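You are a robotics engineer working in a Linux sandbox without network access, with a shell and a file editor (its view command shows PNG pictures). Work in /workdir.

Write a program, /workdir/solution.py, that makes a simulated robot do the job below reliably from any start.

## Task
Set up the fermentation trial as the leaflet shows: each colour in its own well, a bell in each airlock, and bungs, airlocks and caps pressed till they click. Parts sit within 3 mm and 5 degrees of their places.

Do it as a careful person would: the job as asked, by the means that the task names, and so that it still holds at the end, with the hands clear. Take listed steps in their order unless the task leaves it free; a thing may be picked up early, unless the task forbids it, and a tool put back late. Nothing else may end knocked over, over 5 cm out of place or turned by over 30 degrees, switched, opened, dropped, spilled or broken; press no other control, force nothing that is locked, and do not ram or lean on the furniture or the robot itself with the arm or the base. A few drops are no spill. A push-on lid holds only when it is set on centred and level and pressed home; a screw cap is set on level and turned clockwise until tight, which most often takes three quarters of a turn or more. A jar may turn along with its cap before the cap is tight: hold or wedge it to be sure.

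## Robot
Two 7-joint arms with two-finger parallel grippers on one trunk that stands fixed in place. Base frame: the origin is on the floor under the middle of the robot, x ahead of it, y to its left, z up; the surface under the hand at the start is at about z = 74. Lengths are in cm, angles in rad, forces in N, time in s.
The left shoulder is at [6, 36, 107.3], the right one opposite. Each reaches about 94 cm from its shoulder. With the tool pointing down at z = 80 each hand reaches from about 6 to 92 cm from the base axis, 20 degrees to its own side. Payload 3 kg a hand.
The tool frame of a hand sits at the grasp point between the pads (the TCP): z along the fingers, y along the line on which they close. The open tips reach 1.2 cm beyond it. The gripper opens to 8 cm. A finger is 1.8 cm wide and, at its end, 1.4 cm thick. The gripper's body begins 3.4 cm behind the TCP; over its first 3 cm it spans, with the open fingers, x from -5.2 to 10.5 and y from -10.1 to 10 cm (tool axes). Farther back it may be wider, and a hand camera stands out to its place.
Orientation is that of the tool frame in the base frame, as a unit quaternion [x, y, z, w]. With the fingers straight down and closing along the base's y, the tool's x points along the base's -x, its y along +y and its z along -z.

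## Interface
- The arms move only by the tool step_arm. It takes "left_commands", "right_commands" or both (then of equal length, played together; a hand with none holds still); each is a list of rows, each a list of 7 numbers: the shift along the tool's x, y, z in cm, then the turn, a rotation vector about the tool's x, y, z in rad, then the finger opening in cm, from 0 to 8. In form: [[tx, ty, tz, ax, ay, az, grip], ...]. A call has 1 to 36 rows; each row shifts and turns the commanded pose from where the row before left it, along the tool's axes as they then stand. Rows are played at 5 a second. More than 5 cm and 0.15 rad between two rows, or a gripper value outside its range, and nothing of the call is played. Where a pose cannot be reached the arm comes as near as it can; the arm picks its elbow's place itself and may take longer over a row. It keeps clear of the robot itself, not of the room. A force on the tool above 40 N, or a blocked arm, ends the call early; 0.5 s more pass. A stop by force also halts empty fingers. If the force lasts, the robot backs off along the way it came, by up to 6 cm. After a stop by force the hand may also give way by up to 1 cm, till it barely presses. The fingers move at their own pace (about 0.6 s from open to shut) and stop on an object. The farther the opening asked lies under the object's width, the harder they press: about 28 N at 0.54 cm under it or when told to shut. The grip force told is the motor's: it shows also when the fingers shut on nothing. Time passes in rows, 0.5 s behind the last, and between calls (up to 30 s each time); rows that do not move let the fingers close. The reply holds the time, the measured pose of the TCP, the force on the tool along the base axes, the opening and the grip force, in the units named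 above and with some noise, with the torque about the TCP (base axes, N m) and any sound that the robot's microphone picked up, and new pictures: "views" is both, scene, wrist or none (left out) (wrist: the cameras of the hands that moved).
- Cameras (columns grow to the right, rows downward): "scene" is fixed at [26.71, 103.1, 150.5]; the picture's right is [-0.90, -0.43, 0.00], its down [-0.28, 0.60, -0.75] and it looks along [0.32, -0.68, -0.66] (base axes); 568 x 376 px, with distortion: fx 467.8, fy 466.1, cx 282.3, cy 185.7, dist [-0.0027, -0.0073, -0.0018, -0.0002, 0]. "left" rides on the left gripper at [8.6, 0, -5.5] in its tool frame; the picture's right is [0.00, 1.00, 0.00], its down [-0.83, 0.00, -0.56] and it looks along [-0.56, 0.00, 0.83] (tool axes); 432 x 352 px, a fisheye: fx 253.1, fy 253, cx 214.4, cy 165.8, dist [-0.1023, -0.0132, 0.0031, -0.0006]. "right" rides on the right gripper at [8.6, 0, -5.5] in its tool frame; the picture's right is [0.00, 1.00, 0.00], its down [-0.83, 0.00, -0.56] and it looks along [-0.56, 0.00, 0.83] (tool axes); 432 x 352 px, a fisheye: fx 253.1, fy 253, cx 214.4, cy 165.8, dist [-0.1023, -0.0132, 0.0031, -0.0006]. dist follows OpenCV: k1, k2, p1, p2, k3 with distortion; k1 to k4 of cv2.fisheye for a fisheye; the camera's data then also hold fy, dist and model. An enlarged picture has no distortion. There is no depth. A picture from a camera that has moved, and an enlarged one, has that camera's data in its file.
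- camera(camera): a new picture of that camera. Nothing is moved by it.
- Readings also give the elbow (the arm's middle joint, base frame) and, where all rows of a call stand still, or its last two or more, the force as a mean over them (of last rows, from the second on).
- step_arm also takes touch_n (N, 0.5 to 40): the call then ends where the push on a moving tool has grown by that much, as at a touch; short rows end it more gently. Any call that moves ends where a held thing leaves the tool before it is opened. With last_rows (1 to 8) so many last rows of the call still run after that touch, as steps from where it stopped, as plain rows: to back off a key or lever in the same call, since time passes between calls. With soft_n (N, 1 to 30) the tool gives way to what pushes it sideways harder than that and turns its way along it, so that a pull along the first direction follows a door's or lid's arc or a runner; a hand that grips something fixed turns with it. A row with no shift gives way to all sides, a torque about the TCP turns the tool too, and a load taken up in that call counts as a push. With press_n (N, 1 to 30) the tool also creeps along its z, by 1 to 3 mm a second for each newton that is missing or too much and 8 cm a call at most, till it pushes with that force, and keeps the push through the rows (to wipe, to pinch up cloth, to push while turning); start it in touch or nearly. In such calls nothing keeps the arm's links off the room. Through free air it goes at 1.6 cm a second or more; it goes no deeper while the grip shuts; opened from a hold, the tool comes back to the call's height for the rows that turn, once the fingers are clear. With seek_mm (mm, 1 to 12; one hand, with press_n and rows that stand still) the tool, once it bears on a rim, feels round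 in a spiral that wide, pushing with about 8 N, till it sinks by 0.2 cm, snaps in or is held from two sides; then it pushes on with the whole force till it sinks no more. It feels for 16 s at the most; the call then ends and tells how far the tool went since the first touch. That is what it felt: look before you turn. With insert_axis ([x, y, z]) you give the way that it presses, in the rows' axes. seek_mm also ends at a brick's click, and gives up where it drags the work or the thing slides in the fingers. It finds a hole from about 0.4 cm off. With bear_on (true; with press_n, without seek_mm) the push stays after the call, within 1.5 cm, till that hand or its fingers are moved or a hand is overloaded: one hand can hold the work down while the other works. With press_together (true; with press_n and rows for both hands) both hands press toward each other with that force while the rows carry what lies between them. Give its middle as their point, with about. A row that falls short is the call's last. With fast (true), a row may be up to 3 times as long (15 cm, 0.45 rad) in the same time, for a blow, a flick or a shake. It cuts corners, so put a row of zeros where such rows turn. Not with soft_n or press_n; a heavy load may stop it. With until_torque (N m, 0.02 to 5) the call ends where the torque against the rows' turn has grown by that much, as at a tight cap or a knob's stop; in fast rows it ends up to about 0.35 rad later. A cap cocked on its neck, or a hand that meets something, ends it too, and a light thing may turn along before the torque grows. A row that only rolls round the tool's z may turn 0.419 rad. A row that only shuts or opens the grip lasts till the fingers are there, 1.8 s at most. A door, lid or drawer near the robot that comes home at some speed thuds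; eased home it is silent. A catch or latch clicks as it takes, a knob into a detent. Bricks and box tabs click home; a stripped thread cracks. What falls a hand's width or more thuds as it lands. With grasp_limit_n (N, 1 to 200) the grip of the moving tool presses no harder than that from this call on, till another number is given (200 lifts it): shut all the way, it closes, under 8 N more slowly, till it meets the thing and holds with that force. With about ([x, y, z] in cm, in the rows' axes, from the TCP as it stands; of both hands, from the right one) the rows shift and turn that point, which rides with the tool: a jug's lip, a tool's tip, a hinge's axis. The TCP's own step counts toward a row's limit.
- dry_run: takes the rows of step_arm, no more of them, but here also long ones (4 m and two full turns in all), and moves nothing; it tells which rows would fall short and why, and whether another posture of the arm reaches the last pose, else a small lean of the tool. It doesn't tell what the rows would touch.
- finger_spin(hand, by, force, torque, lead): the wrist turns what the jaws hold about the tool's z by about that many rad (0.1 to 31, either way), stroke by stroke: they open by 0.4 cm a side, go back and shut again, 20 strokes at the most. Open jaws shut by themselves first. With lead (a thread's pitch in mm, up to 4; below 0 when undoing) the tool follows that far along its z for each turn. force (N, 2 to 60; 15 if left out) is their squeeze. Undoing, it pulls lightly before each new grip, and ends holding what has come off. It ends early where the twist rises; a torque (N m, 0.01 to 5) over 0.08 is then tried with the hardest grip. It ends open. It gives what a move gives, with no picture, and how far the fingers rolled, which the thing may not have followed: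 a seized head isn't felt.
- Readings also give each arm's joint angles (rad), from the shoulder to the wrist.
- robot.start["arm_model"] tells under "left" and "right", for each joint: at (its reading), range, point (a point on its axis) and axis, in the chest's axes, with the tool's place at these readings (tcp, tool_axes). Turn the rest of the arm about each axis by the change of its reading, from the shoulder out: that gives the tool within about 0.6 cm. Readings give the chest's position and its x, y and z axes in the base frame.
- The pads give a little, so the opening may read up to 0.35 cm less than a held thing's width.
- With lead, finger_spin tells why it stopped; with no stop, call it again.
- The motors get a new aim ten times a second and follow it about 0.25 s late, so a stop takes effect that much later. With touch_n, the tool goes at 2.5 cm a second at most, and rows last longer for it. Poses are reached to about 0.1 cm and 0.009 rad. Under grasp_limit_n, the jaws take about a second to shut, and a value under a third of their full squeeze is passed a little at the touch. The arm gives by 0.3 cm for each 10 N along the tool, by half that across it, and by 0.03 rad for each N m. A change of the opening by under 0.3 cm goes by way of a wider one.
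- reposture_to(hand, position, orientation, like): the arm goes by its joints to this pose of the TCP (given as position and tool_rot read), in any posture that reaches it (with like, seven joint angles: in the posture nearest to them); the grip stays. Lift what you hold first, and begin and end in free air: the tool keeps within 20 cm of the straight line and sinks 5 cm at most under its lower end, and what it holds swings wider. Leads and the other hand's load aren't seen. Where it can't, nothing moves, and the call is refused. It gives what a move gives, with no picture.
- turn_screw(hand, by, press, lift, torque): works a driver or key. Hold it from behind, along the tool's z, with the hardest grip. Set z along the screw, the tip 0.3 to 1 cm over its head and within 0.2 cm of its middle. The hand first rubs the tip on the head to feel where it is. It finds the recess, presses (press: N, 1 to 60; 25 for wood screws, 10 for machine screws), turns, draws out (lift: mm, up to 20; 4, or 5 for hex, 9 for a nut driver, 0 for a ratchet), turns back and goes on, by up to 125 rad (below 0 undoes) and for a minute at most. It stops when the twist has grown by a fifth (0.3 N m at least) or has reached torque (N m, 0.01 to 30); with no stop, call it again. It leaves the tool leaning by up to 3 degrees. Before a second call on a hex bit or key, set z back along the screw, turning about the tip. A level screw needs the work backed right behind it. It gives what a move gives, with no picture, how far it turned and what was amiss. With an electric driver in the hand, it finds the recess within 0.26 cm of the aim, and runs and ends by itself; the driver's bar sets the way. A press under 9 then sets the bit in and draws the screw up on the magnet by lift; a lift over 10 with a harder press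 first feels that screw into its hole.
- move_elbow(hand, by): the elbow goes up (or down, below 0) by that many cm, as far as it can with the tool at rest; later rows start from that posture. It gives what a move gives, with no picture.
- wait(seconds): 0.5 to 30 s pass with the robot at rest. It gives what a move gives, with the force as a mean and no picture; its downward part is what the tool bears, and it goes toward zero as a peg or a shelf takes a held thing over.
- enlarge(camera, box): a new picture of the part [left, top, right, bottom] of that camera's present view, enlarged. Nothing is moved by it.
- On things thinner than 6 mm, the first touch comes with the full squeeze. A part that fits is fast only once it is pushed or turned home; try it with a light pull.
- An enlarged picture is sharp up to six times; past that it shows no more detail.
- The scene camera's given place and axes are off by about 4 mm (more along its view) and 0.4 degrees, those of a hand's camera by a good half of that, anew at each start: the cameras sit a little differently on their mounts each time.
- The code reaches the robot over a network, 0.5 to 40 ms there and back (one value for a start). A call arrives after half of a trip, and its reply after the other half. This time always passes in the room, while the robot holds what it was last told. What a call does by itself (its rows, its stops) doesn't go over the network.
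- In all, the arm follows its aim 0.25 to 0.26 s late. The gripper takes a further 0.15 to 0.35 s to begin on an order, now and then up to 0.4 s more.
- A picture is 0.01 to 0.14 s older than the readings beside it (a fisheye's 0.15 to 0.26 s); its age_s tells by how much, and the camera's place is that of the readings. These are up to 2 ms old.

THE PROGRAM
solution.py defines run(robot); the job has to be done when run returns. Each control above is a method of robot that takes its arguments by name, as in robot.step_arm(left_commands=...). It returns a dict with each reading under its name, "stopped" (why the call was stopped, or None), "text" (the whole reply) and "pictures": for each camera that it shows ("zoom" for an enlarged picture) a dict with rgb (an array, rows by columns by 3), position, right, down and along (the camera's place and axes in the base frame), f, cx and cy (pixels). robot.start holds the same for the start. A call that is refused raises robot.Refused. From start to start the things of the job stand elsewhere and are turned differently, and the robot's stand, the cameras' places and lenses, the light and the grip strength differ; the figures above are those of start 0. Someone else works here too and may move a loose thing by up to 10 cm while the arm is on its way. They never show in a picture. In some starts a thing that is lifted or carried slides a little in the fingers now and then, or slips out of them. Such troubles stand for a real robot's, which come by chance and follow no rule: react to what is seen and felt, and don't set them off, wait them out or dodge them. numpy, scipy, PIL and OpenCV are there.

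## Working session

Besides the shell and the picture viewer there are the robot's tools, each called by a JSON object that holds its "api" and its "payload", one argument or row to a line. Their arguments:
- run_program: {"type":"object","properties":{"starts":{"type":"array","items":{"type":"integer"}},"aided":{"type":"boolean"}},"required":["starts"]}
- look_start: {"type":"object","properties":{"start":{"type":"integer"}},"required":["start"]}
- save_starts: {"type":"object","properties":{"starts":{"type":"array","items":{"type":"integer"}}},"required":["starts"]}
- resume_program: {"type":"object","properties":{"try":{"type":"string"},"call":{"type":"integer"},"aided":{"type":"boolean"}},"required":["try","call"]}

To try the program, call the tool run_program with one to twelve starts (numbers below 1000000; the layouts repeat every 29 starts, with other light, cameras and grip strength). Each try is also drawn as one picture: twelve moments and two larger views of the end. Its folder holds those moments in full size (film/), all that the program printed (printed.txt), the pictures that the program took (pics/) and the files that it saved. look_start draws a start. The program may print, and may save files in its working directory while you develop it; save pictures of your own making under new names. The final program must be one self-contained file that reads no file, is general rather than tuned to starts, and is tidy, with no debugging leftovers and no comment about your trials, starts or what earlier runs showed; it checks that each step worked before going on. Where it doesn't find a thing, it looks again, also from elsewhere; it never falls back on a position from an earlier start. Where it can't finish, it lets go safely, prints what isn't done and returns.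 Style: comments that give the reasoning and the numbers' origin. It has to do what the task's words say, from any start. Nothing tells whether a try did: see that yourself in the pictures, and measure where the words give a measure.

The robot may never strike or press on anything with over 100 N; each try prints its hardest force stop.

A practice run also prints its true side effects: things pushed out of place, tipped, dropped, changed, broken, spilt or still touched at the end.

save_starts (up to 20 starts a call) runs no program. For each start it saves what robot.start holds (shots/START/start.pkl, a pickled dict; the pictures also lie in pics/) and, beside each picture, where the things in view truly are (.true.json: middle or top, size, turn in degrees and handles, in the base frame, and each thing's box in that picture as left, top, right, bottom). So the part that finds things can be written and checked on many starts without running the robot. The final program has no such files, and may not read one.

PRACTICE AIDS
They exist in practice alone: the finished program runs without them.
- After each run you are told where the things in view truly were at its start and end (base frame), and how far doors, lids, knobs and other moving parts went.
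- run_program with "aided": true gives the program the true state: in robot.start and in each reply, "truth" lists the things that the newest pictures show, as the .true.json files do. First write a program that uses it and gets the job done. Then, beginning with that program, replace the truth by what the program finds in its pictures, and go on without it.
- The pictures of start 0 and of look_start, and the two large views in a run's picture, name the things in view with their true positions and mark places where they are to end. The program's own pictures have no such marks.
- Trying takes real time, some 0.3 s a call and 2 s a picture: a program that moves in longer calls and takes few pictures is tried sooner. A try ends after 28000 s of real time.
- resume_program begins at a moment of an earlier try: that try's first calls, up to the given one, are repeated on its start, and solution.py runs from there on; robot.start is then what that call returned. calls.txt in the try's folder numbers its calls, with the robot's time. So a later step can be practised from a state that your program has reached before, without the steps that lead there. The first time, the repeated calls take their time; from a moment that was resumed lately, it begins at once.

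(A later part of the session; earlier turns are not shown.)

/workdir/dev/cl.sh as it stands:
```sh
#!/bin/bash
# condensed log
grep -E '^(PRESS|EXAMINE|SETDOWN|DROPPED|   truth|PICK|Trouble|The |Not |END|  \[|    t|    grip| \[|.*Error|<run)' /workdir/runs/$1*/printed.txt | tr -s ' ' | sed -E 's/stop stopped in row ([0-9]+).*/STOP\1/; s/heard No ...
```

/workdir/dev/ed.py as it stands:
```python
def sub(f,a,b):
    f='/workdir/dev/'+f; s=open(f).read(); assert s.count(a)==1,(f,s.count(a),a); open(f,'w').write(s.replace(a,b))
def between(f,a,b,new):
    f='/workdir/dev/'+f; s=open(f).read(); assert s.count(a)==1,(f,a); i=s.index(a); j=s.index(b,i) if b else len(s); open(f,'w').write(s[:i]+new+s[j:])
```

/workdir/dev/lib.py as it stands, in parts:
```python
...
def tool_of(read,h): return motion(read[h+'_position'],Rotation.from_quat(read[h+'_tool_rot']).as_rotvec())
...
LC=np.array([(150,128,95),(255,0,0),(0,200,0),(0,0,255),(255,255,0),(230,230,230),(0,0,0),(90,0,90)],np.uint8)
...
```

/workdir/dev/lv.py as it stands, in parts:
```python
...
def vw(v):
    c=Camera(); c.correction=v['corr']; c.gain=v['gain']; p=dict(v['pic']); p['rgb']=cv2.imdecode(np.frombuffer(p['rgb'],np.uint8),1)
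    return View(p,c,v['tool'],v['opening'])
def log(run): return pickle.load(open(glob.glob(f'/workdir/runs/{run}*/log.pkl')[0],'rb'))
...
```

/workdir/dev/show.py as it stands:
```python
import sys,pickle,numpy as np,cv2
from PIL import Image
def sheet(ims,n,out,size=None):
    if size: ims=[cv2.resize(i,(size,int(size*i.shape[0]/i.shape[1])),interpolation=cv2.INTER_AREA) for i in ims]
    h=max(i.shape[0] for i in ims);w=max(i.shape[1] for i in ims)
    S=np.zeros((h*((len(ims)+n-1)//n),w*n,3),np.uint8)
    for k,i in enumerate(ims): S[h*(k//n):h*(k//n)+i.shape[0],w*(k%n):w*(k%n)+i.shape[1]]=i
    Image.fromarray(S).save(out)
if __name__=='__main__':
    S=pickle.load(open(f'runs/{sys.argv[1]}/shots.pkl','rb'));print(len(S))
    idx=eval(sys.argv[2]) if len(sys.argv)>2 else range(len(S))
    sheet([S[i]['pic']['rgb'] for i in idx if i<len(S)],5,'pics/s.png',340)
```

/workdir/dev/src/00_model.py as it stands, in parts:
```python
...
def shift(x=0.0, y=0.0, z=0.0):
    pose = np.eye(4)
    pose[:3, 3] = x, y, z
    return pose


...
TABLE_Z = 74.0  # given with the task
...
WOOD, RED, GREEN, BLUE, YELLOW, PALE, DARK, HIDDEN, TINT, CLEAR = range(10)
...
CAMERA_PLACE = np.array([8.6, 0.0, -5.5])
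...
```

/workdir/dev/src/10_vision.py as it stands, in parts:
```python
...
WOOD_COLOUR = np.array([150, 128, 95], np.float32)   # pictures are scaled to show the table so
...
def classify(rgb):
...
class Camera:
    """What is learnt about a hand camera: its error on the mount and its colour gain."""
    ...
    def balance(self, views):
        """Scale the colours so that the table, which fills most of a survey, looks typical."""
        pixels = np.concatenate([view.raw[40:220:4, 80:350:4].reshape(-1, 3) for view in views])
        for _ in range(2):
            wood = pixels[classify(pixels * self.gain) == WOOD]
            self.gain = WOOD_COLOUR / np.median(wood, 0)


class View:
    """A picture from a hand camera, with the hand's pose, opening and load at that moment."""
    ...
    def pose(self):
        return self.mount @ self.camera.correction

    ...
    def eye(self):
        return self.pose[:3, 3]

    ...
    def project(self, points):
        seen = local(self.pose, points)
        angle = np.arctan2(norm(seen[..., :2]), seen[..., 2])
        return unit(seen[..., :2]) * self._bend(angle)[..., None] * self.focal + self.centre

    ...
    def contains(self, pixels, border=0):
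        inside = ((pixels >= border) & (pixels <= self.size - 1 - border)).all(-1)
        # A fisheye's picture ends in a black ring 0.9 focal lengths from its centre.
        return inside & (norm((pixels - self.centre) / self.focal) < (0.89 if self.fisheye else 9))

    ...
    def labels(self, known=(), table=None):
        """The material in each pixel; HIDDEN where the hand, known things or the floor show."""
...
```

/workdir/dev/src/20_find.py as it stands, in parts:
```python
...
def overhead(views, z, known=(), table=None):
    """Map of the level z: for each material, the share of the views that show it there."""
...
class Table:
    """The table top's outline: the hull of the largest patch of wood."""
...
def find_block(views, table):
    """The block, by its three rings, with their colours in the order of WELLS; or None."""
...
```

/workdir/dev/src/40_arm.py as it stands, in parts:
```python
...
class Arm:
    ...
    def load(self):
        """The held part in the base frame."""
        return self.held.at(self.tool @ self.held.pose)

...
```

{"api": "run_program", "payload": {
  "starts": [41,44,45],
  "aided": true
}}

```text
start 41: the program ran to its end; ended at 60 s after 39 calls; force stops 0; side effects: none; picture: runs/031_start41/film.png
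truly, at the start (base frame, cm): bottle block middle [61.3, 13.6, 79.9], turned -90.0 degrees; neck plate middle [78.5, 15.0, 76.0], turned -90.0 degrees; red label bottle middle [73.0, 47.6, 79.9], turned 103.0 degrees; airlock bell middle [84.5, -22.7, 75.4], turned 129.0 degrees; green label bottle middle [66.1, 64.9, 79.9], turned -29.0 degrees; airlock bell middle [51.2, 15.2, 75.4], turned 28.0 degrees; blue label bottle middle [70.9, 20.0, 79.9], turned -86.0 degrees; airlock bell middle [71.2, 3.0, 75.4], turned -12.0 degrees; red bung middle [56.0, 39.7, 75.5], turned -131.0 degrees; red airlock middle [87.2, -9.1, 77.7], turned -132.0 degrees; red dust cap middle [44.0, -13.9, 74.7], turned -85.0 degrees; green bung middle [73.9, 54.8, 75.5], turned 171.0 degrees; green airlock middle [78.2, -35.3, 77.7], turned 9.0 degrees; green dust cap middle [64.4, -27.2, 74.7], turned 101.0 degrees; blue bung middle [68.5, 34.6, 75.5], turned 70.0 degrees; blue airlock middle [67.8, -19.2, 77.7], turned 79.0 degrees
truly, at the end (base frame, cm): bottle block middle [61.3, 13.6, 79.9], turned -90.0 degrees; neck plate middle [78.5, 15.0, 76.0], turned -90.0 degrees; red label bottle middle [73.0, 47.6, 79.9], turned 103.0 degrees; airlock bell middle [84.5, -22.7, 75.4], turned 129.0 degrees; green label bottle middle [66.1, 64.9, 79.9], turned -29.0 degrees; airlock bell middle [51.2, 15.2, 75.4], turned 28.0 degrees; blue label bottle middle [70.9, 20.0, 79.9], turned -86.0 degrees; airlock bell middle [71.2, 3.0, 75.4], turned -12.0 degrees; red bung middle [56.0, 39.7, 75.5], turned -131.0 degrees; red airlock middle [87.2, -9.1, 77.7], turned -132.0 degrees; red dust cap middle [44.0, -13.9, 74.7], turned -85.0 degrees; green bung middle [73.9, 54.8, 75.5],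 turned 171.0 degrees; green airlock middle [78.2, -35.3, 77.7], turned 9.0 degrees; green dust cap middle [64.4, -27.2, 74.7], turned 101.0 degrees; blue bung middle [68.5, 34.6, 75.5], turned 70.0 degrees; blue airlock middle [67.8, -19.2, 77.7], turned 79.0 degrees
Traceback (most recent call last):
  File "solution.py", line 2062, in run
    try: _run(robot)
         ~~~~^^^^^^^
  File "solution.py", line 2007, in run
    job.work()
    ~~~~~~~~^^
  File "solution.py", line 2112, in _work
    s.survey(); sc=s.scene
    ~~~~~~~~^^
  File "solution.py", line 1583, in survey
    scene.locate_big_things(views)
    ~~~~~~~~~~~~~~~~~~~~~~~^^^^^^^
  File "solution.py", line 1412, in locate_big_things
    self.locate_block(views)
    ~~~~~~~~~~~~~~~~~^^^^^^^
  File "solution.py", line 1398, in locate_block
    raise Changed("the block is not in sight")
<run_path>.Changed: the block is not in sight

                                                                                                                                                                                                                                                                                                                                                                                                                                                                                                                                                                                                                                                                                                                                                                                                                                                                                                                                                                                                                                                                                                                                                                                                                                                                                                                                                                                                                                                        
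END seated 0 cpu 2

start 44: the program ran to its end; ended at 1784 s after 894 calls; force stops 0; side effects: ft green cap is still touched; picture: runs/031_start44/film.png
truly, at the start (base frame, cm): bottle block middle [56.3, 9.1, 79.9], turned -1.0 degrees; neck plate middle [81.3, 9.3, 76.0], turned -86.0 degrees; red label bottle middle [67.7, 21.8, 79.9], turned -122.0 degrees; airlock bell middle [67.1, -16.7, 75.4], turned -4.0 degrees; green label bottle middle [79.2, 39.1, 79.9], turned 78.0 degrees; airlock bell middle [70.9, -4.0, 75.4], turned -15.0 degrees; blue label bottle middle [50.8, 38.6, 79.9], turned 31.0 degrees; airlock bell middle [71.5, -9.1, 75.4], turned 93.0 degrees; red bung middle [46.4, 22.9, 75.5], turned -105.0 degrees; red airlock middle [88.0, -16.1, 77.7], turned -118.0 degrees; red dust cap middle [62.8, -23.9, 74.7], turned 24.0 degrees; green bung middle [59.3, 55.7, 75.5], turned -83.0 degrees; green airlock middle [90.0, -24.2, 77.7], turned -65.0 degrees; green dust cap middle [41.9, -30.8, 74.7], turned -19.0 degrees; blue bung middle [72.8, 29.5, 75.5], turned 49.0 degrees; blue airlock middle [54.4, -3.4, 77.7], turned 8.0 degrees
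truly, at the end (base frame, cm): bottle block middle [56.3, 9.1, 79.9], turned -1.0 degrees; neck plate middle [56.2, 9.1, 84.2], turned -1.0 degrees; red label bottle middle [47.7, 9.2, 80.7], turned 147.0 degrees; airlock bell middle [64.6, 9.0, 91.0], turned 35.0 degrees; green label bottle middle [56.4, 9.0, 80.7], turned 46.0 degrees; airlock bell middle [56.3, 9.1, 91.0], turned 9.0 degrees; blue label bottle middle [64.7, 9.0, 80.7], turned -5.0 degrees; airlock bell middle [47.7, 9.1, 91.0], turned 117.0 degrees; red bung middle [47.7, 9.2, 86.6], turned -107.0 degrees; red airlock middle [47.7, 9.2, 89.6], turned -119.0 degrees; red dust cap middle [47.7, 9.2, 93.2], turned 35.0 degrees; green bung middle [56.4, 9.1, 86.6], turned -1.0 degrees; green airlock middle [56.4, 9.1, 89.6], turned 2.0 degrees; green dust cap middle [8.6, 7.1, 14.7], turned 56.0 degrees; blue bung middle [64.7, 9.0, 86.6], turned -175.0 degrees; blue airlock middle [64.7, 9.0, 89.6], turned 37.0 degrees
.17]
  [158] t1539 inspect green cap sup 0.02/63 d [-0.03  0.02 -0.06] r [-0. -0. -0.] at [56.35  9.05 93.11]
Trouble t1539 Changed the cap of the green well is not seen in its seat
Trying again: the cap of the green well is not seen in its seat.
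 [162] LOCATE 0 
  [163] t1619 inspect green cap sup 0.08/63 d [ 0.03 -0.16 -0.23] r [-0.001  0.001  0.   ] at [56.47  8.92 92.94]
Trouble t1619 Changed the cap of the green well is not seen in its seat
Trying again: the cap of the green well is not seen in its seat.
 [167] LOCATE 0 
  [168] t1703 inspect green cap sup 0.02/63 d [0.08 0.01 0.13] r [-0.  0.  0.] at [56.46  9.03 93.3 ]
Trouble t1703 Changed the cap of the green well is not seen in its seat
Trying again: the cap of the green well is not seen in its seat.
 [172] LOCATE 0 
  [173] t1778 inspect green cap sup 0.06/63 d [0.02 0.04 0.13] r [ 0.001 -0.    -0.   ] at [56.46  9.11 93.29]
Trouble t1778 Changed the cap of the green well is not seen in its seat
Trying again: the cap of the green well is not seen in its seat.
Not in place: the cap of the green well.
                                                                                                                                                                                                                                                                                                                                                                                                                                                                                                                                                                                                                                                                                                                                                                                                                                                                                                                                                                                                                                                                                                                                                                                                                                                                                                                                                                                                                                                        
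END seated 15 cpu 235

start 45: the program ran to its end; ended at 1082 s after 493 calls; force stops 0; side effects: none; picture: runs/031_start45/film.png
truly, at the start (base frame, cm): bottle block middle [71.2, 10.8, 79.9], turned -94.0 degrees; neck plate middle [82.4, 5.8, 76.0], turned -87.0 degrees; red label bottle middle [69.8, 46.9, 79.9], turned 77.0 degrees; airlock bell middle [74.3, -37.0, 75.4], turned -168.0 degrees; green label bottle middle [67.0, 36.5, 79.9], turned 151.0 degrees; airlock bell middle [49.3, 2.7, 75.4], turned -130.0 degrees; blue label bottle middle [56.5, 13.6, 79.9], turned -93.0 degrees; airlock bell middle [54.6, -17.9, 75.4], turned -23.0 degrees; red bung middle [71.1, 60.6, 75.5], turned -79.0 degrees; red airlock middle [57.4, -7.4, 77.7], turned -173.0 degrees; red dust cap middle [65.3, -39.8, 74.7], turned 6.0 degrees; green bung middle [76.1, 34.1, 75.5], turned -82.0 degrees; green airlock middle [66.6, -26.9, 77.7], turned 61.0 degrees; green dust cap middle [67.4, -18.7, 74.7], turned -18.0 degrees; blue bung middle [84.8, 37.8, 75.5], turned 172.0 degrees; blue airlock middle [61.5, 2.4, 77.7], turned 101.0 degrees
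truly, at the end (base frame, cm): bottle block middle [71.2, 10.8, 79.9], turned -94.0 degrees; neck plate middle [71.3, 10.8, 84.2], turned -94.0 degrees; red label bottle middle [71.9, 19.2, 80.7], turned 41.0 degrees; airlock bell middle [74.3, -37.0, 75.4], turned -168.0 degrees; green label bottle middle [71.2, 10.8, 80.7], turned 129.0 degrees; airlock bell middle [30.0, -48.8, 75.4], turned 3.0 degrees; blue label bottle middle [70.7, 2.2, 80.7], turned -87.0 degrees; airlock bell middle [54.6, -17.9, 75.4], turned -23.0 degrees; red bung middle [41.6, 19.9, 75.5], turned -100.0 degrees; red airlock middle [57.4, -7.4, 77.7], turned -173.0 degrees; red dust cap middle [65.3, -39.8, 74.7], turned 6.0 degrees; green bung middle [71.2, 10.8, 86.6], turned -98.0 degrees; green airlock middle [66.6, -26.9, 77.7], turned 61.0 degrees; green dust cap middle [67.4, -18.7, 74.7], turned -18.0 degrees; blue bung middle [70.7, 2.2, 86.6], turned -169.0 degrees; blue airlock middle [61.5, 2.4, 77.7], turned 101.0 degrees
.66] r [-0.398 -0.001  0.002] at [41.73 19.85 75.62]
  [99] t1051 fit_fallen red bung sup 0.80/233 d [-0.32  0.24  0.62] r [-0.278 -0.265  0.004] at [41.74 19.85 75.63]
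  [100] t1051 fit_fallen red bung sup 0.64/232 d [-0.46  0.08  0.5 ] r [ 0.026 -0.316  0.   ] at [41.84 19.88 75.71]
  [101] t1051 fit_fallen red bung sup 0.82/230 d [-0.33 -0.14  0.64] r [ 0.296 -0.252 -0.002] at [41.75 19.85 75.63]
  [104] t1051 fit_fallen red bung sup 0.84/193 d [0.23 0.04 0.72] r [-0.013  0.312 -0.001] at [41.69 19.84 75.6 ]
EXAMINE t1051 [105] red bung [41.6 19.8 75.5] [ 0.  0. -1.] score 0.78 -> [41.73 19.84 74.  ] [-0.01  0.    1.  ]
   truth [('red bung', [41.6, 19.9, 75.5], 180)]
Trouble t1051 Changed no grasp was found for the red bung
Trying again: no grasp was found for the red bung.
Not in place: the bung of the red well, the airlock of the green well, the airlock of the blue well, the airlock of the red well, the bell of the green well, the bell of the blue well, the bell of the red well, the cap of the green well, the cap of the blue well, the cap of the red well.
                                                                                                                                                                                                                                                                                                                                                                                                                                                                                                                                                                                                                                                                                                                                                                                                                                                                                                                                                                                                                                                                                                                                                                                                                                                                                                                                                                                                                                                        
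END seated 6 cpu 256
```

```bash
cd /workdir/dev; for s in 44 45; do echo == $s; ./cl.sh 031_start$s 200 | grep -E 'Trouble|EXAMINE|truth|SETDOWN|DROPPED|SHORT|END|Not |final False|HANDOVER'; grep -E 'NO DROP|MESS|drop trouble' ../runs/031_start$s/printed.txt; done; ls ../runs/031_start41/pics | tr '\n' ' '; cat ../runs/031_start41/calls.txt | cut -c1-150 | head -50; cat lv.py | head -20
```

```text
== 44
DROPPED green cap [ 0.13 -0.23 -0.97] [ 42. -12. 100.]
DROPPED blue cap [ 0.13 -0.22 -0.97] [ 54. -44. 99.]
DROPPED red bung [ 0.03 -0.03 1. ] [ 46. 22. 105.]
DROPPED green bung [-0.13 -0.22 -0.97] [38. 32. 94.]
DROPPED yellow bell [-0.13 -0.22 -0.97] [ 38. -44. 98.]
EXAMINE t475 [26] red bung [48.5 15.5 75.6] [0. 1. 0.] score 0.78 -> [48.62 15.67 75.56] [0. 1. 0.01]
 truth [('red bung', [48.7, 15.6, 75.6], 90)]
PICK t475 plate at [81.2 9.2 76. ] left cost 2.3 tilt 15 off [4.25 0.12] final False roll -2.6
SETDOWN t514 plate [ 46. -28. 74.4] [0. 0. 1.]
Trouble t660 Trouble the left arm stopped short
EXAMINE t773 [63] green bung [49.6 35.3 75.6] [0.87 0.5 0. ] score 0.78 -> [49.72 35.27 75.58] [0.84 0.54 0.02]
 truth [('green bung', [49.8, 35.2, 75.6], 90)]
EXAMINE t790 [67] red bung [48.5 15.6 75.6] [0. 1. 0.] score 0.75 -> [48.64 15.67 75.57] [0.01 1. 0. ]
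 truth [('red bung', [48.7, 15.6, 75.6], 90)]
EXAMINE t809 [68] blue bung [71.5 30.2 75.6] [0.31 0.95 0. ] score 0.67 -> [71.58 29.98 75.47] [0.22 0.91 0.34]
 truth [('blue bung', [71.6, 29.9, 75.5], 70)]
Trouble t937 Trouble the left arm stopped short
EXAMINE t1035 [93] red bung [50.5 23. 75.6] [0.79 0.62 0. ] score 0.79 -> [50.67 23.12 75.48] [0.7 0.62 0.35]
 truth [('red bung', [50.7, 23.0, 75.5], 70)]
EXAMINE t1295 [132] yellow bell [ 32.8 -48.7 75.4] [0. 0. 1.] score 0.63 -> [ 32.83 -48.59 75.52] [ 0. 0. -1.]
 truth [('airlock bell', [32.8, -48.5, 75.4], 180)]
PICK t1295 yellow bell at [ 32.8 -48.6 75.5] right cost 1.2 tilt -160 off [ 0. -0.] final False roll 0.1
PRESS t1312 HANDOVER yellow bell right
EXAMINE t1447 [149] blue cap [ 28.8 -37.3 74.7] [0. 0. 1.] score 0.72 -> [ 28.7 -37.18 74.79] [ 0.01 -0.01 -1. ]
 truth [('blue dust cap', [28.7, -37.1, 74.7], 180)]
PICK t1447 blue cap at [ 28.7 -37.2 74.8] left cost 0.2 tilt 170 off [ 0. -0.] final False roll -0.4
PRESS t1471 HANDOVER blue cap left
Trouble t1539 Changed the cap of the green well is not seen in its seat
Trouble t1619 Changed the cap of the green well is not seen in its seat
Trouble t1703 Changed the cap of the green well is not seen in its seat
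Trouble t1778 Changed the cap of the green well is not seen in its seat
Not in place: the cap of the green well.
END seated 15 cpu 235
drop trouble the right arm stopped short
MESS DONE 368.6
== 45
DROPPED blue cap [ 0.13 -0.22 -0.97] [ 50. -32. 99.]
Trouble t228 Changed something unknown lies near [ 57. -33.]
DROPPED red bung [ 0.13 0.23 -0.96] [46. 28. 94.]
DROPPED yellow bell [ 0.13 -0.22 -0.97] [ 42. -20. 99.]
EXAMINE t424 [32] red bung [41.6 19.8 75.6] [ 0. 0. -1.] score 0.80 -> [41.7 19.85 73.97] [-0. -0. 1.]
 truth [('red bung', [41.6, 19.9, 75.5], 180)]
PICK t424 plate at [82.5 5.7 76. ] left cost 2.4 tilt 15 off [4.25 0.12] final False roll -2.6
SETDOWN t464 plate [42. -8. 74.4] [-0. -0. 1.]
Trouble t693 Changed no grasp was found for the red bung
Trouble t826 Trouble the left arm stopped short
EXAMINE t928 [91] red bung [41.6 19.8 75.5] [ 0. 0. -1.] score 0.80 -> [41.72 19.86 73.96] [-0.01 0. 1. ]
 truth [('red bung', [41.6, 19.9, 75.5], 180)]
Trouble t928 Changed no grasp was found for the red bung
EXAMINE t1051 [105] red bung [41.6 19.8 75.5] [ 0. 0. -1.] score 0.78 -> [41.73 19.84 74. ] [-0.01 0. 1. ]
 truth [('red bung', [41.6, 19.9, 75.5], 180)]
Trouble t1051 Changed no grasp was found for the red bung
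Not in place: the bung of the red well, the airlock of the green well, the airlock of the blue well, the airlock of the red well, the bell of the green well, the bell of the blue well, the bell of the
END seated 6 cpu 256
NO DROP green bung
MESS DONE 315.8
000_left.json 000_left.png 000_right.json 000_right.png 000_scene.json 000_scene.png 005_left.json 005_left.png 009_left.json 009_left.png 012_left.json 012_left.png 016_left.json 016_left.png 020_left.json 020_left.png 023_left.json 023_left.png 030_right.json 030_right.png 033_right.json 033_right.png 037_right.json 037_right.png 041_right.json 041_right.png 044_right.json 044_right.png 048_right.json 048_right.png 1 2.8 s step_arm
2 6.9 s step_arm
3 8.4 s wait
4 8.5 s camera
5 10.8 s step_arm
6 12.4 s wait
7 12.4 s camera
8 14.6 s step_arm
9 16.1 s wait
10 16.2 s camera
11 20.3 s step_arm
12 21.8 s wait
13 21.9 s camera
14 25.0 s step_arm
15 26.5 s wait
16 26.5 s camera
17 28.9 s step_arm
18 30.4 s wait
19 30.5 s camera
20 34.0 s step_arm
21 35.5 s reposture_to
22 37.7 s step_arm
23 39.2 s wait
24 39.3 s camera
25 41.8 s step_arm
26 43.3 s wait
27 43.3 s camera
28 45.6 s step_arm
29 47.1 s wait
30 47.2 s camera
31 50.1 s step_arm
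32 51.7 s wait
33 51.7 s camera
34 54.0 s step_arm
35 55.5 s wait
36 55.6 s camera
37 57.9 s step_arm
38 59.5 s wait
39 59.5 s camera
# view log entries: python lv.py RUN i j k ...
from lib import *
def th(d):
    t=Thing(d['kind'],d['colour'],d['pose']); t.rings=d['rings']; return t
def vw(v):
    c=Camera(); c.correction=v['corr']; c.gain=v['gain']; p=dict(v['pic']); p['rgb']=cv2.imdecode(np.frombuffer(p['rgb'],np.uint8),1)
    return View(p,c,v['tool'],v['opening'])
def log(run): return pickle.load(open(glob.glob(f'/workdir/runs/{run}*/log.pkl')[0],'rb'))
if __name__=='__main__':
    L=log(sys.argv[1]); ims=[]
    for a in sys.argv[2:]:
        i,_,sub=a.partition(':'); e=L[int(i)]
        vs=[vw(v) for v in e['views']]
        if sub: vs=[vs[int(k)] for k in sub.split(',')]
        for v in vs:
            if e['type']=='fit': im=draw(v,[th(e['thing']).at(e['pose'])],[th(o) for o in e['others']])
            else: im=draw(v,[th(o) for o in e['things'] if o['kind'] in PROFILES or o['kind'] in('block','plate','rack','leaflet')])
            cv2.putText(im,a,(5,20),0,.6,(255,255,255),2); ims.append(im)
    n=min(len(ims),3 if len(ims)<=6 else 4); sheet(ims,n,'/workdir/pics/s.png',480 if len(ims)<=6 else 380)
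```

```bash
cd /workdir/dev; ./cl.sh 031_start44 330 | grep -B7 -E 'Trouble t(660|937)'; echo; ./cl.sh 031_start45 330 | grep -B5 -E 'Trouble t826'; grep -h 'SHORT' ../runs/031_start4*/printed.txt | cut -c1-900; cat > /tmp/d.py <<'E'
import sys,json; sys.path.insert(0,'/workdir/dev')
from lib import *
def load_pics(run,n=12):
    cams={'left':Camera(),'right':Camera()}; V=[]
    for f in sorted(glob.glob(f'/workdir/runs/{run}/pics/*.json'))[3:3+n]:
        j=json.load(open(f)); h=f[:-5].split('_')[-1]
        pic=dict(j); pic['rgb']=np.array(Image.open(f[:-5]+'.png').convert('RGB'))
        V.append((h,pic))
    return cams,V
cams,P=load_pics('031_start41'); print({k:v for k,v in P[0][1].items() if k!='rgb'})
sheet([p['rgb'] for h,p in P],4,'/workdir/pics/s.png',330)
E
python /tmp/d.py
```

```text
 [49] t638 inspect blue bottle sup 0.68/96 d [-0.03 0.01 -0.11] r [0.007 0.009 0. ] at [64.69 9.07 80.56]
PICK t638 plate at [ 46. -28. 74.4] left cost 0.9 tilt -0 off [0. 0.] final True roll -3.1
 [51] t646 pick plate sup 0.86/168 d [0.2 0. 0.01] r [-0.001 -0.001 -0. ] at [ 46.2 -28. 74.41]
 t650 left {'touch_n': 4.5} left [0.03 0.16 0.06] F [0.2, -0.6, 0.6] open 7.27  
 t652 left {'touch_n': 3} left [-0.09 0.1 -0.04] F [-0.3, -0.3, 0.0] open 7.27  
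 grip 5.46
 t660 left {} left [-0.15 -0.06 -0.09] F [-0.2, 0.0, 1.1] open 0.0 heard thud STOP21
Trouble t660 Trouble the left arm stopped short
--
 [86] t915 inspect blue bung sup 1.00/54 d [-0.02 -0.04 0.04] r [0.001 0.001 0. ] at [64.75 9.05 86.55]
PICK t915 red bung at [48.6 15.7 75.6] left cost 6.0 tilt -40 off [-0.45 0. ] final True roll 0.4
 [88] t927 pick red bung sup 0.91/75 d [-0.01 0.02 -0.03] r [ 0. -0. 0.002] at [48.63 15.69 75.53]
 t930 left {'touch_n': 4.5} left [ 0. 0.08 -0.09] F [-0.1, 0.2, -0.2] open 5.04  
 t932 left {'touch_n': 3} left [-0.07 -0.06 -0.03] F [0.7, 0.2, -0.3] open 5.04  
 grip 3.23
 t937 left {} left [-0.77 -6.83 4.19] F [0.2, -0.8, 0.4] open 0.0 heard thud STOP8
Trouble t937 Trouble the left arm stopped short

 [72] t683 seat blue bottle sup 1.00/48 d [-0.06 -0.08 0.01] r [-0. 0.001 -0. ] at [70.75 2.07 80.71]
 t689 left {'touch_n': 5} left [-0.07 0.06 -0.86] F [-1.9, 1.0, -0.3] open 3.21 heard snap STOP13
 [73] t693 inspect blue bung sup 1.00/54 d [-0.01 0.01 0.03] r [-0.001 -0.001 -0. ] at [70.74 2.09 86.57]
Trouble t693 Changed no grasp was found for the red bung
 [77] LOCATE 10 red cap [ 65.4 -39.8] 0.89 | green cap [ 67.5 -18.7] 0.85 | blue cap [ 57.7 -33.6] 0.78 | red bung [41.7 19.8] 0.77 axis[ 0. 0. -1.] | green airlock [ 66.7 -26.9] 0.76 | yellow bell [ 54.5 -18. ] 0.76 | yellow bell [ 74.3 -37.1] 0.74 | blue airlock [61.6 2.4] 0.72 | red airlock [57.5 -7.4] 0.70 | yellow bell [ 29
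Trouble t826 Trouble the left arm stopped short
    SHORT left aim [40.  20.2 90.6] pred Posture(strain=array([1.03139916]), roll=array([-2.09140909]), wrist=array([[ 31.74845816,  27.71771354, 109.60693867]]), elbow=array([[ 10.70477927,  43.59337491, 138.71466711]]), inward=array([[-0.92817454, -0.05150167, -0.36856424]])) ["left hand out of reach, approached as far as the arm can: row 13 (row 13: the arm would meet the robot's body; short by 1.0 cm and 0.087 rad)"] [-1.625, 0.517, 1.93, 2.841, -1.461, 0.525, -2.033]
{'position': [27.4, 52.03, 113.5], 'right': [-0.0008, 1.0, 0.0001], 'down': [0.8277, 0.0006, 0.5611], 'along': [0.5611, 0.0005, -0.8277], 'f': 253.1, 'cx': 214.4, 'cy': 165.8, 'fy': 253.0, 'dist': [-0.1023, -0.0132, 0.0031, -0.0006], 'model': 'fisheye', 'age_s': 0.188}
```

View /workdir/pics/s.png

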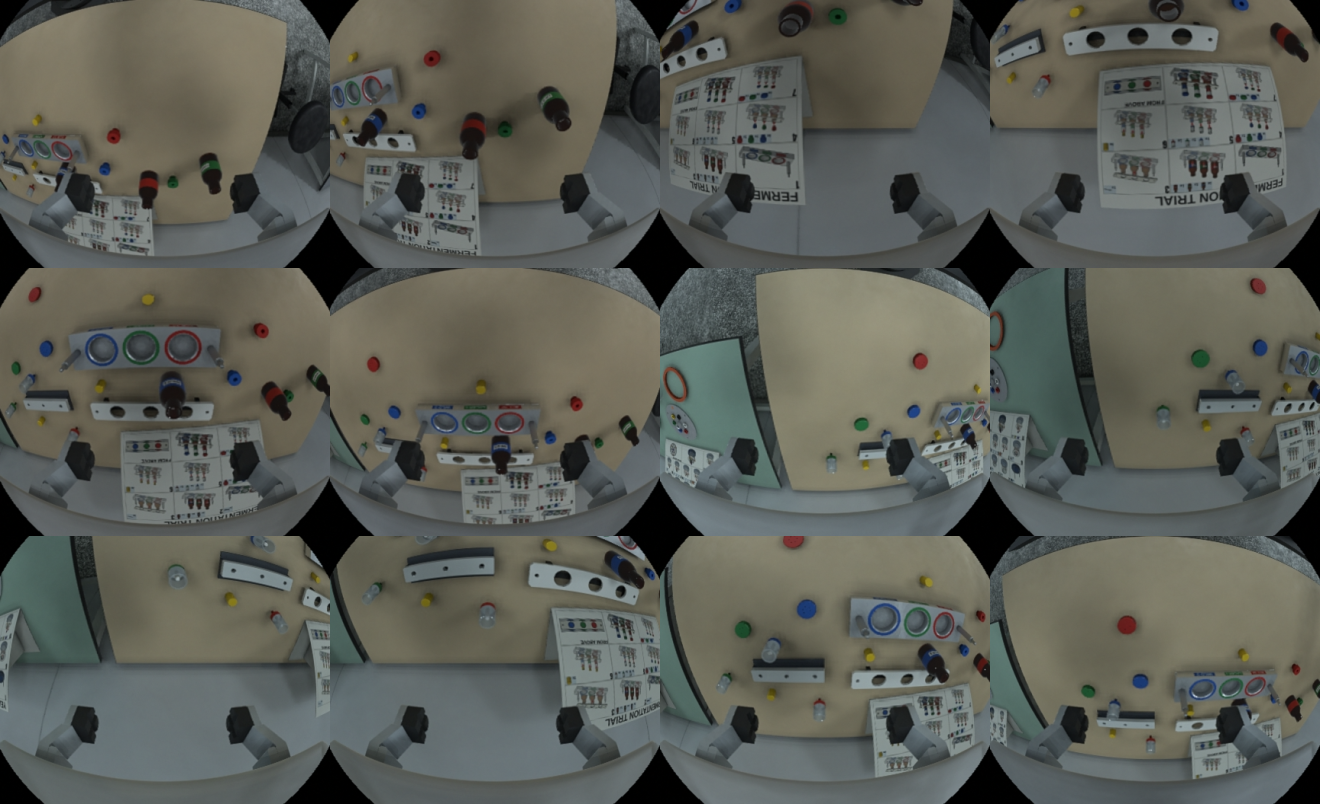

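```bash
cd /workdir/dev; cat >> lib.py <<'E'
import json
def pic_views(run,first=0,n=12):
    """views rebuilt from a run's pics folder (hand empty and open)"""
    cams={'left':Camera(),'right':Camera()}; V=[]
    mount=np.eye(4); mount[:3,:3]=np.array([[0,1,0],[-.8277,0,-.5611],[-.5611,0,.8277]]).T; mount[:3,3]=CAMERA_PLACE
    for f in sorted(glob.glob(f'/workdir/runs/{run}/pics/*.json'))[3+first:3+first+n]:
        pic=json.load(open(f)); h=f[:-5].split('_')[-1]; pic['rgb']=np.array(Image.open(f[:-5]+'.png').convert('RGB'))
        P=np.eye(4); P[:3,:3]=np.array([pic['right'],pic['down'],pic['along']]).T; P[:3,3]=pic['position']
        V.append(View(pic,cams[h],P@np.linalg.inv(mount),8.0))
    for c in cams.values(): c.balance([v for v in V if v.camera is c])
    return V
E
cat > /tmp/d.py <<'E'
import sys; sys.path.insert(0,'/workdir/dev')
from lib import *
ims=[]
for run in ('030_start41','031_start41'):
    V=pic_views(run); print([v.camera.gain for v in V[::6]]); T=Table(V); b=find_block(V,T); print(b and b.pose[:3,3])
    sh=overhead(V,TABLE_Z); ims+=[LC[sh.argmax(0)],np.repeat((np.minimum(T.depth,10)*25).astype(np.uint8)[...,None],3,2),LC[V[4].labels()],LC[V[10].labels()]]
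sheet(ims,4,'/workdir/pics/s.png',380)
E
python /tmp/d.py
```

```text
[array([1.4669968, 1.3269032, 1.1825103], dtype=float32), array([1.5199187, 1.3434198, 1.2135442], dtype=float32)]
[61.  13.5 74. ]
[array([1.4670427, 1.3271844, 1.1825037], dtype=float32), array([1.6544842, 1.6048557, 1.5986415], dtype=float32)]
None
```

View /workdir/pics/s.png

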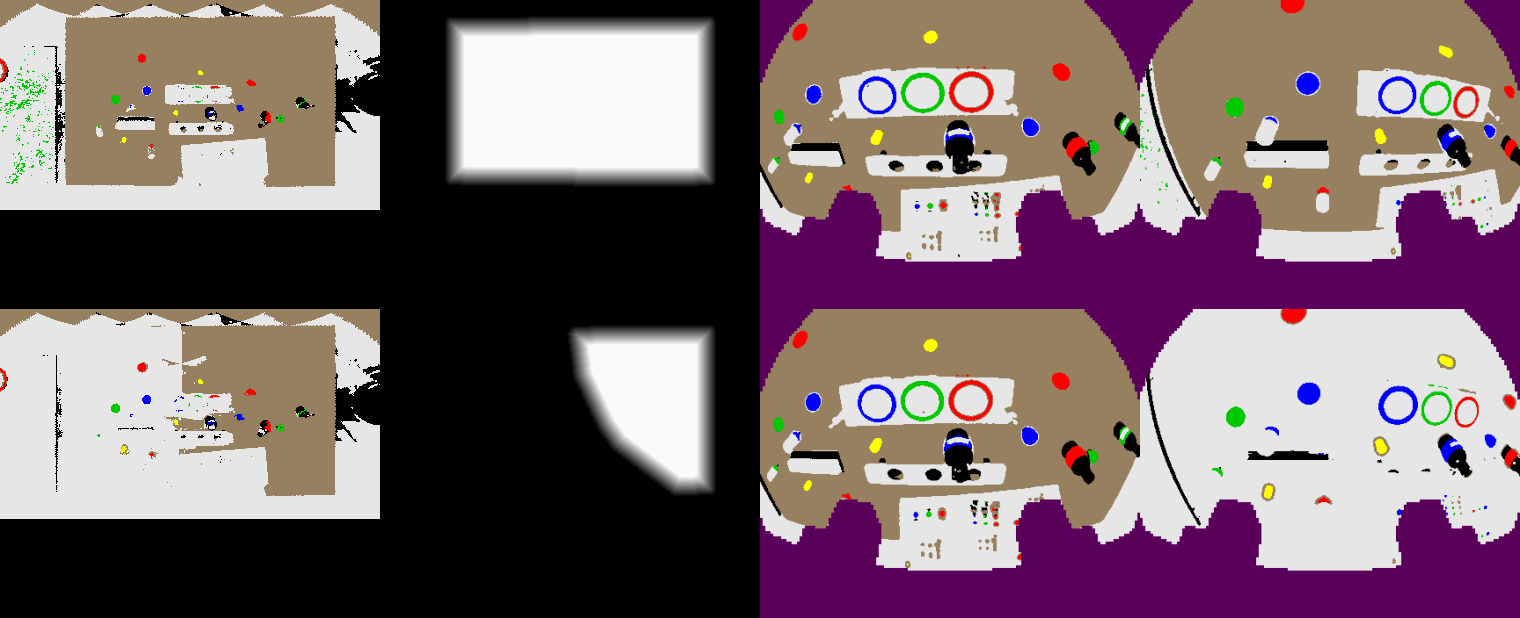

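{"api": "save_starts", "payload": {
  "starts": [116,117,118,119,120,121,122,123,124,125,126,127,128,129,130,131,132,133,134,135]
}}

```text
shots/116: start.pkl, pics/000_scene.true.json, pics/000_right.true.json, pics/000_left.true.json
shots/117: start.pkl, pics/000_scene.true.json, pics/000_right.true.json, pics/000_left.true.json
shots/118: start.pkl, pics/000_scene.true.json, pics/000_right.true.json, pics/000_left.true.json
shots/119: start.pkl, pics/000_scene.true.json, pics/000_right.true.json, pics/000_left.true.json
shots/120: start.pkl, pics/000_scene.true.json, pics/000_right.true.json, pics/000_left.true.json
shots/121: start.pkl, pics/000_scene.true.json, pics/000_right.true.json, pics/000_left.true.json
shots/122: start.pkl, pics/000_scene.true.json, pics/000_right.true.json, pics/000_left.true.json
shots/123: start.pkl, pics/000_scene.true.json, pics/000_right.true.json, pics/000_left.true.json
shots/124: start.pkl, pics/000_scene.true.json, pics/000_right.true.json, pics/000_left.true.json
shots/125: start.pkl, pics/000_scene.true.json, pics/000_right.true.json, pics/000_left.true.json
shots/126: start.pkl, pics/000_scene.true.json, pics/000_right.true.json, pics/000_left.true.json
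shots/127: start.pkl, pics/000_scene.true.json, pics/000_right.true.json, pics/000_left.true.json
shots/128: start.pkl, pics/000_scene.true.json, pics/000_right.true.json, pics/000_left.true.json
shots/129: start.pkl, pics/000_scene.true.json, pics/000_right.true.json, pics/000_left.true.json
shots/130: start.pkl, pics/000_scene.true.json, pics/000_right.true.json, pics/000_left.true.json
shots/131: start.pkl, pics/000_scene.true.json, pics/000_right.true.json, pics/000_left.true.json
shots/132: start.pkl, pics/000_scene.true.json, pics/000_right.true.json, pics/000_left.true.json
shots/133: start.pkl, pics/000_scene.true.json, pics/000_right.true.json, pics/000_left.true.json
shots/134: start.pkl, pics/000_scene.true.json, pics/000_right.true.json, pics/000_left.true.json
shots/135: start.pkl, pics/000_scene.true.json, pics/000_right.true.json, pics/000_left.true.json
```

{"api": "save_starts", "payload": {
  "starts": [145,146,147,148,149,150,151,152,153,154,155,156,157,158,159,160,161,162,163,164]
}}

```text
shots/145: start.pkl, pics/000_scene.true.json, pics/000_right.true.json, pics/000_left.true.json
shots/146: start.pkl, pics/000_scene.true.json, pics/000_right.true.json, pics/000_left.true.json
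shots/147: start.pkl, pics/000_scene.true.json, pics/000_right.true.json, pics/000_left.true.json
shots/148: start.pkl, pics/000_scene.true.json, pics/000_right.true.json, pics/000_left.true.json
shots/149: start.pkl, pics/000_scene.true.json, pics/000_right.true.json, pics/000_left.true.json
shots/150: start.pkl, pics/000_scene.true.json, pics/000_right.true.json, pics/000_left.true.json
shots/151: start.pkl, pics/000_scene.true.json, pics/000_right.true.json, pics/000_left.true.json
shots/152: start.pkl, pics/000_scene.true.json, pics/000_right.true.json, pics/000_left.true.json
shots/153: start.pkl, pics/000_scene.true.json, pics/000_right.true.json, pics/000_left.true.json
shots/154: start.pkl, pics/000_scene.true.json, pics/000_right.true.json, pics/000_left.true.json
shots/155: start.pkl, pics/000_scene.true.json, pics/000_right.true.json, pics/000_left.true.json
shots/156: start.pkl, pics/000_scene.true.json, pics/000_right.true.json, pics/000_left.true.json
shots/157: start.pkl, pics/000_scene.true.json, pics/000_right.true.json, pics/000_left.true.json
shots/158: start.pkl, pics/000_scene.true.json, pics/000_right.true.json, pics/000_left.true.json
shots/159: start.pkl, pics/000_scene.true.json, pics/000_right.true.json, pics/000_left.true.json
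shots/160: start.pkl, pics/000_scene.true.json, pics/000_right.true.json, pics/000_left.true.json
shots/161: start.pkl, pics/000_scene.true.json, pics/000_right.true.json, pics/000_left.true.json
shots/162: start.pkl, pics/000_scene.true.json, pics/000_right.true.json, pics/000_left.true.json
shots/163: start.pkl, pics/000_scene.true.json, pics/000_right.true.json, pics/000_left.true.json
shots/164: start.pkl, pics/000_scene.true.json, pics/000_right.true.json, pics/000_left.true.json
```

{"api": "save_starts", "payload": {
  "starts": [174,175,176,177,178,179,180,181,182,183,184,185,186,187,188,189,190,191,192,193]
}}

```text
shots/174: start.pkl, pics/000_scene.true.json, pics/000_right.true.json, pics/000_left.true.json
shots/175: start.pkl, pics/000_scene.true.json, pics/000_right.true.json, pics/000_left.true.json
shots/176: start.pkl, pics/000_scene.true.json, pics/000_right.true.json, pics/000_left.true.json
shots/177: start.pkl, pics/000_scene.true.json, pics/000_right.true.json, pics/000_left.true.json
shots/178: start.pkl, pics/000_scene.true.json, pics/000_right.true.json, pics/000_left.true.json
shots/179: start.pkl, pics/000_scene.true.json, pics/000_right.true.json, pics/000_left.true.json
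shots/180: start.pkl, pics/000_scene.true.json, pics/000_right.true.json, pics/000_left.true.json
shots/181: start.pkl, pics/000_scene.true.json, pics/000_right.true.json, pics/000_left.true.json
shots/182: start.pkl, pics/000_scene.true.json, pics/000_right.true.json, pics/000_left.true.json
shots/183: start.pkl, pics/000_scene.true.json, pics/000_right.true.json, pics/000_left.true.json
shots/184: start.pkl, pics/000_scene.true.json, pics/000_right.true.json, pics/000_left.true.json
shots/185: start.pkl, pics/000_scene.true.json, pics/000_right.true.json, pics/000_left.true.json
shots/186: start.pkl, pics/000_scene.true.json, pics/000_right.true.json, pics/000_left.true.json
shots/187: start.pkl, pics/000_scene.true.json, pics/000_right.true.json, pics/000_left.true.json
shots/188: start.pkl, pics/000_scene.true.json, pics/000_right.true.json, pics/000_left.true.json
shots/189: start.pkl, pics/000_scene.true.json, pics/000_right.true.json, pics/000_left.true.json
shots/190: start.pkl, pics/000_scene.true.json, pics/000_right.true.json, pics/000_left.true.json
shots/191: start.pkl, pics/000_scene.true.json, pics/000_right.true.json, pics/000_left.true.json
shots/192: start.pkl, pics/000_scene.true.json, pics/000_right.true.json, pics/000_left.true.json
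shots/193: start.pkl, pics/000_scene.true.json, pics/000_right.true.json, pics/000_left.true.json
```

```bash
cd /workdir/dev; cat > /tmp/e.py <<'E'
import sys; sys.path.insert(0,'/workdir/dev')
from ed import *
between('src/10_vision.py','''    def balance(self, views):''','''class View:''','''    def balance(self, views):
        """Scale the colours so that the table looks typical.  It fills most of the ground before the robot."""
        ground = shift(52, 0, TABLE_Z)[:3, 3] + np.mgrid[-24:25, -45:46, :1].reshape(3, -1).T
        spots = [view.project(ground) for view in views]
        pixels = np.vstack([view.raw[tuple(seen[view.contains(seen)].astype(int).T[::-1])] for view, seen in zip(views, spots)])
        self.gain = WOOD_COLOUR / np.median(pixels, 0)
        self.gain = WOOD_COLOUR / np.median(pixels[classify(pixels * self.gain) == WOOD], 0)


''')
E
cp src/10_vision.py /tmp/10_old.py; python /tmp/e.py; cat > t15.py <<'E'
# colour gains: new rule against the logged ones; and the lighting range at saved starts
from lv import *
rat=[]
for f in sorted(glob.glob('/workdir/runs/0[23]*/log.pkl')):
    L=[e for e in pickle.load(open(f,'rb')) if e['type']=='locate']
    if not L: continue
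    for h in('left','right'):
        V=[vw(v) for v in L[0]['views'] if v['arm']==h]; c=Camera(); c.balance(V); rat.append((*(c.gain/V[0].camera.gain),*(WOOD_COLOUR/c.gain)))
r=np.array(rat); print(len(r),'ratio',r[:,:3].min(0).round(2),r[:,:3].max(0).round(2),np.median(r[:,:3],0).round(3)); print('raw wood',r[:,3:].min(0).round(),r[:,3:].max(0).round(),'r/b',(r[:,3]/r[:,5]).min(),(r[:,3]/r[:,5]).max())
V=pic_views('031_start41'); print([v.camera.gain for v in V[::6]])
rows=[]
for d in glob.glob('/workdir/shots/*/start.pkl'):
    S=pickle.load(open(d,'rb'))
    for h in('left','right'):
        c=Camera(); v=View(S['pictures'][h],c,tool_of(S,h),8); c.balance([v]); w=WOOD_COLOUR/c.gain
        raw=S['pictures'][h]['rgb'].astype(float); m=(v.labels()==WOOD); m=ndimage.binary_erosion(m,iterations=4)
        rows.append((int(d.split('/')[3]),h,*w.round(),round(w[0]/w[2],2),round(float(np.std((raw-ndimage.gaussian_filter(raw,(2,2,0)))[m])/w.mean()*100),2),round(float((raw.max(-1)>252).mean()),3)))
print(len(rows))
for k,name in((3,'brightness'),(5,'r/b'),(6,'grain%'),(7,'clipped')):
    rows.sort(key=lambda r:r[k]); print(name,[(r[0],r[1][0],float(r[k])) for r in rows[:4]+rows[len(rows)//2:][:1]+rows[-4:]])
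E
python t15.py
```

```text
62 ratio [0.84 0.84 0.82] [1.04 1.04 1.04] [0.96  0.955 0.954]
raw wood [95. 85. 67.] [180. 149. 119.] r/b 1.2089102 1.669108
[array([1.3936437, 1.2575878, 1.1144278], dtype=float32), array([1.3052492, 1.1338631, 0.9947622], dtype=float32)]
160
brightness [(129, 'r', 76.0), (160, 'r', 83.0), (0, 'l', 86.0), (130, 'l', 87.0), (122, 'r', 106.0), (124, 'l', 138.0), (118, 'r', 143.0), (118, 'l', 155.0), (145, 'l', 165.0)]
r/b [(150, 'l', 1.149999976158142), (125, 'r', 1.2100000381469727), (125, 'l', 1.25), (152, 'l', 1.25), (164, 'r', 1.4299999475479126), (154, 'l', 1.659999966621399), (4, 'r', 1.6699999570846558), (132, 'l', 1.7200000286102295), (6, 'l', 1.8300000429153442)]
grain% [(125, 'r', 0.83), (159, 'r', 0.83), (9, 'r', 0.86), (161, 'r', 0.86), (116, 'l', 1.11), (129, 'r', 1.52), (182, 'r', 1.57), (13, 'r', 1.6), (158, 'r', 1.99)]
clipped [(125, 'r', 0.0), (159, 'r', 0.0), (9, 'r', 0.0), (161, 'r', 0.0), (116, 'l', 0.0), (158, 'r', 0.0), (189, 'l', 0.001), (120, 'l', 0.003), (118, 'l', 0.006)]
```

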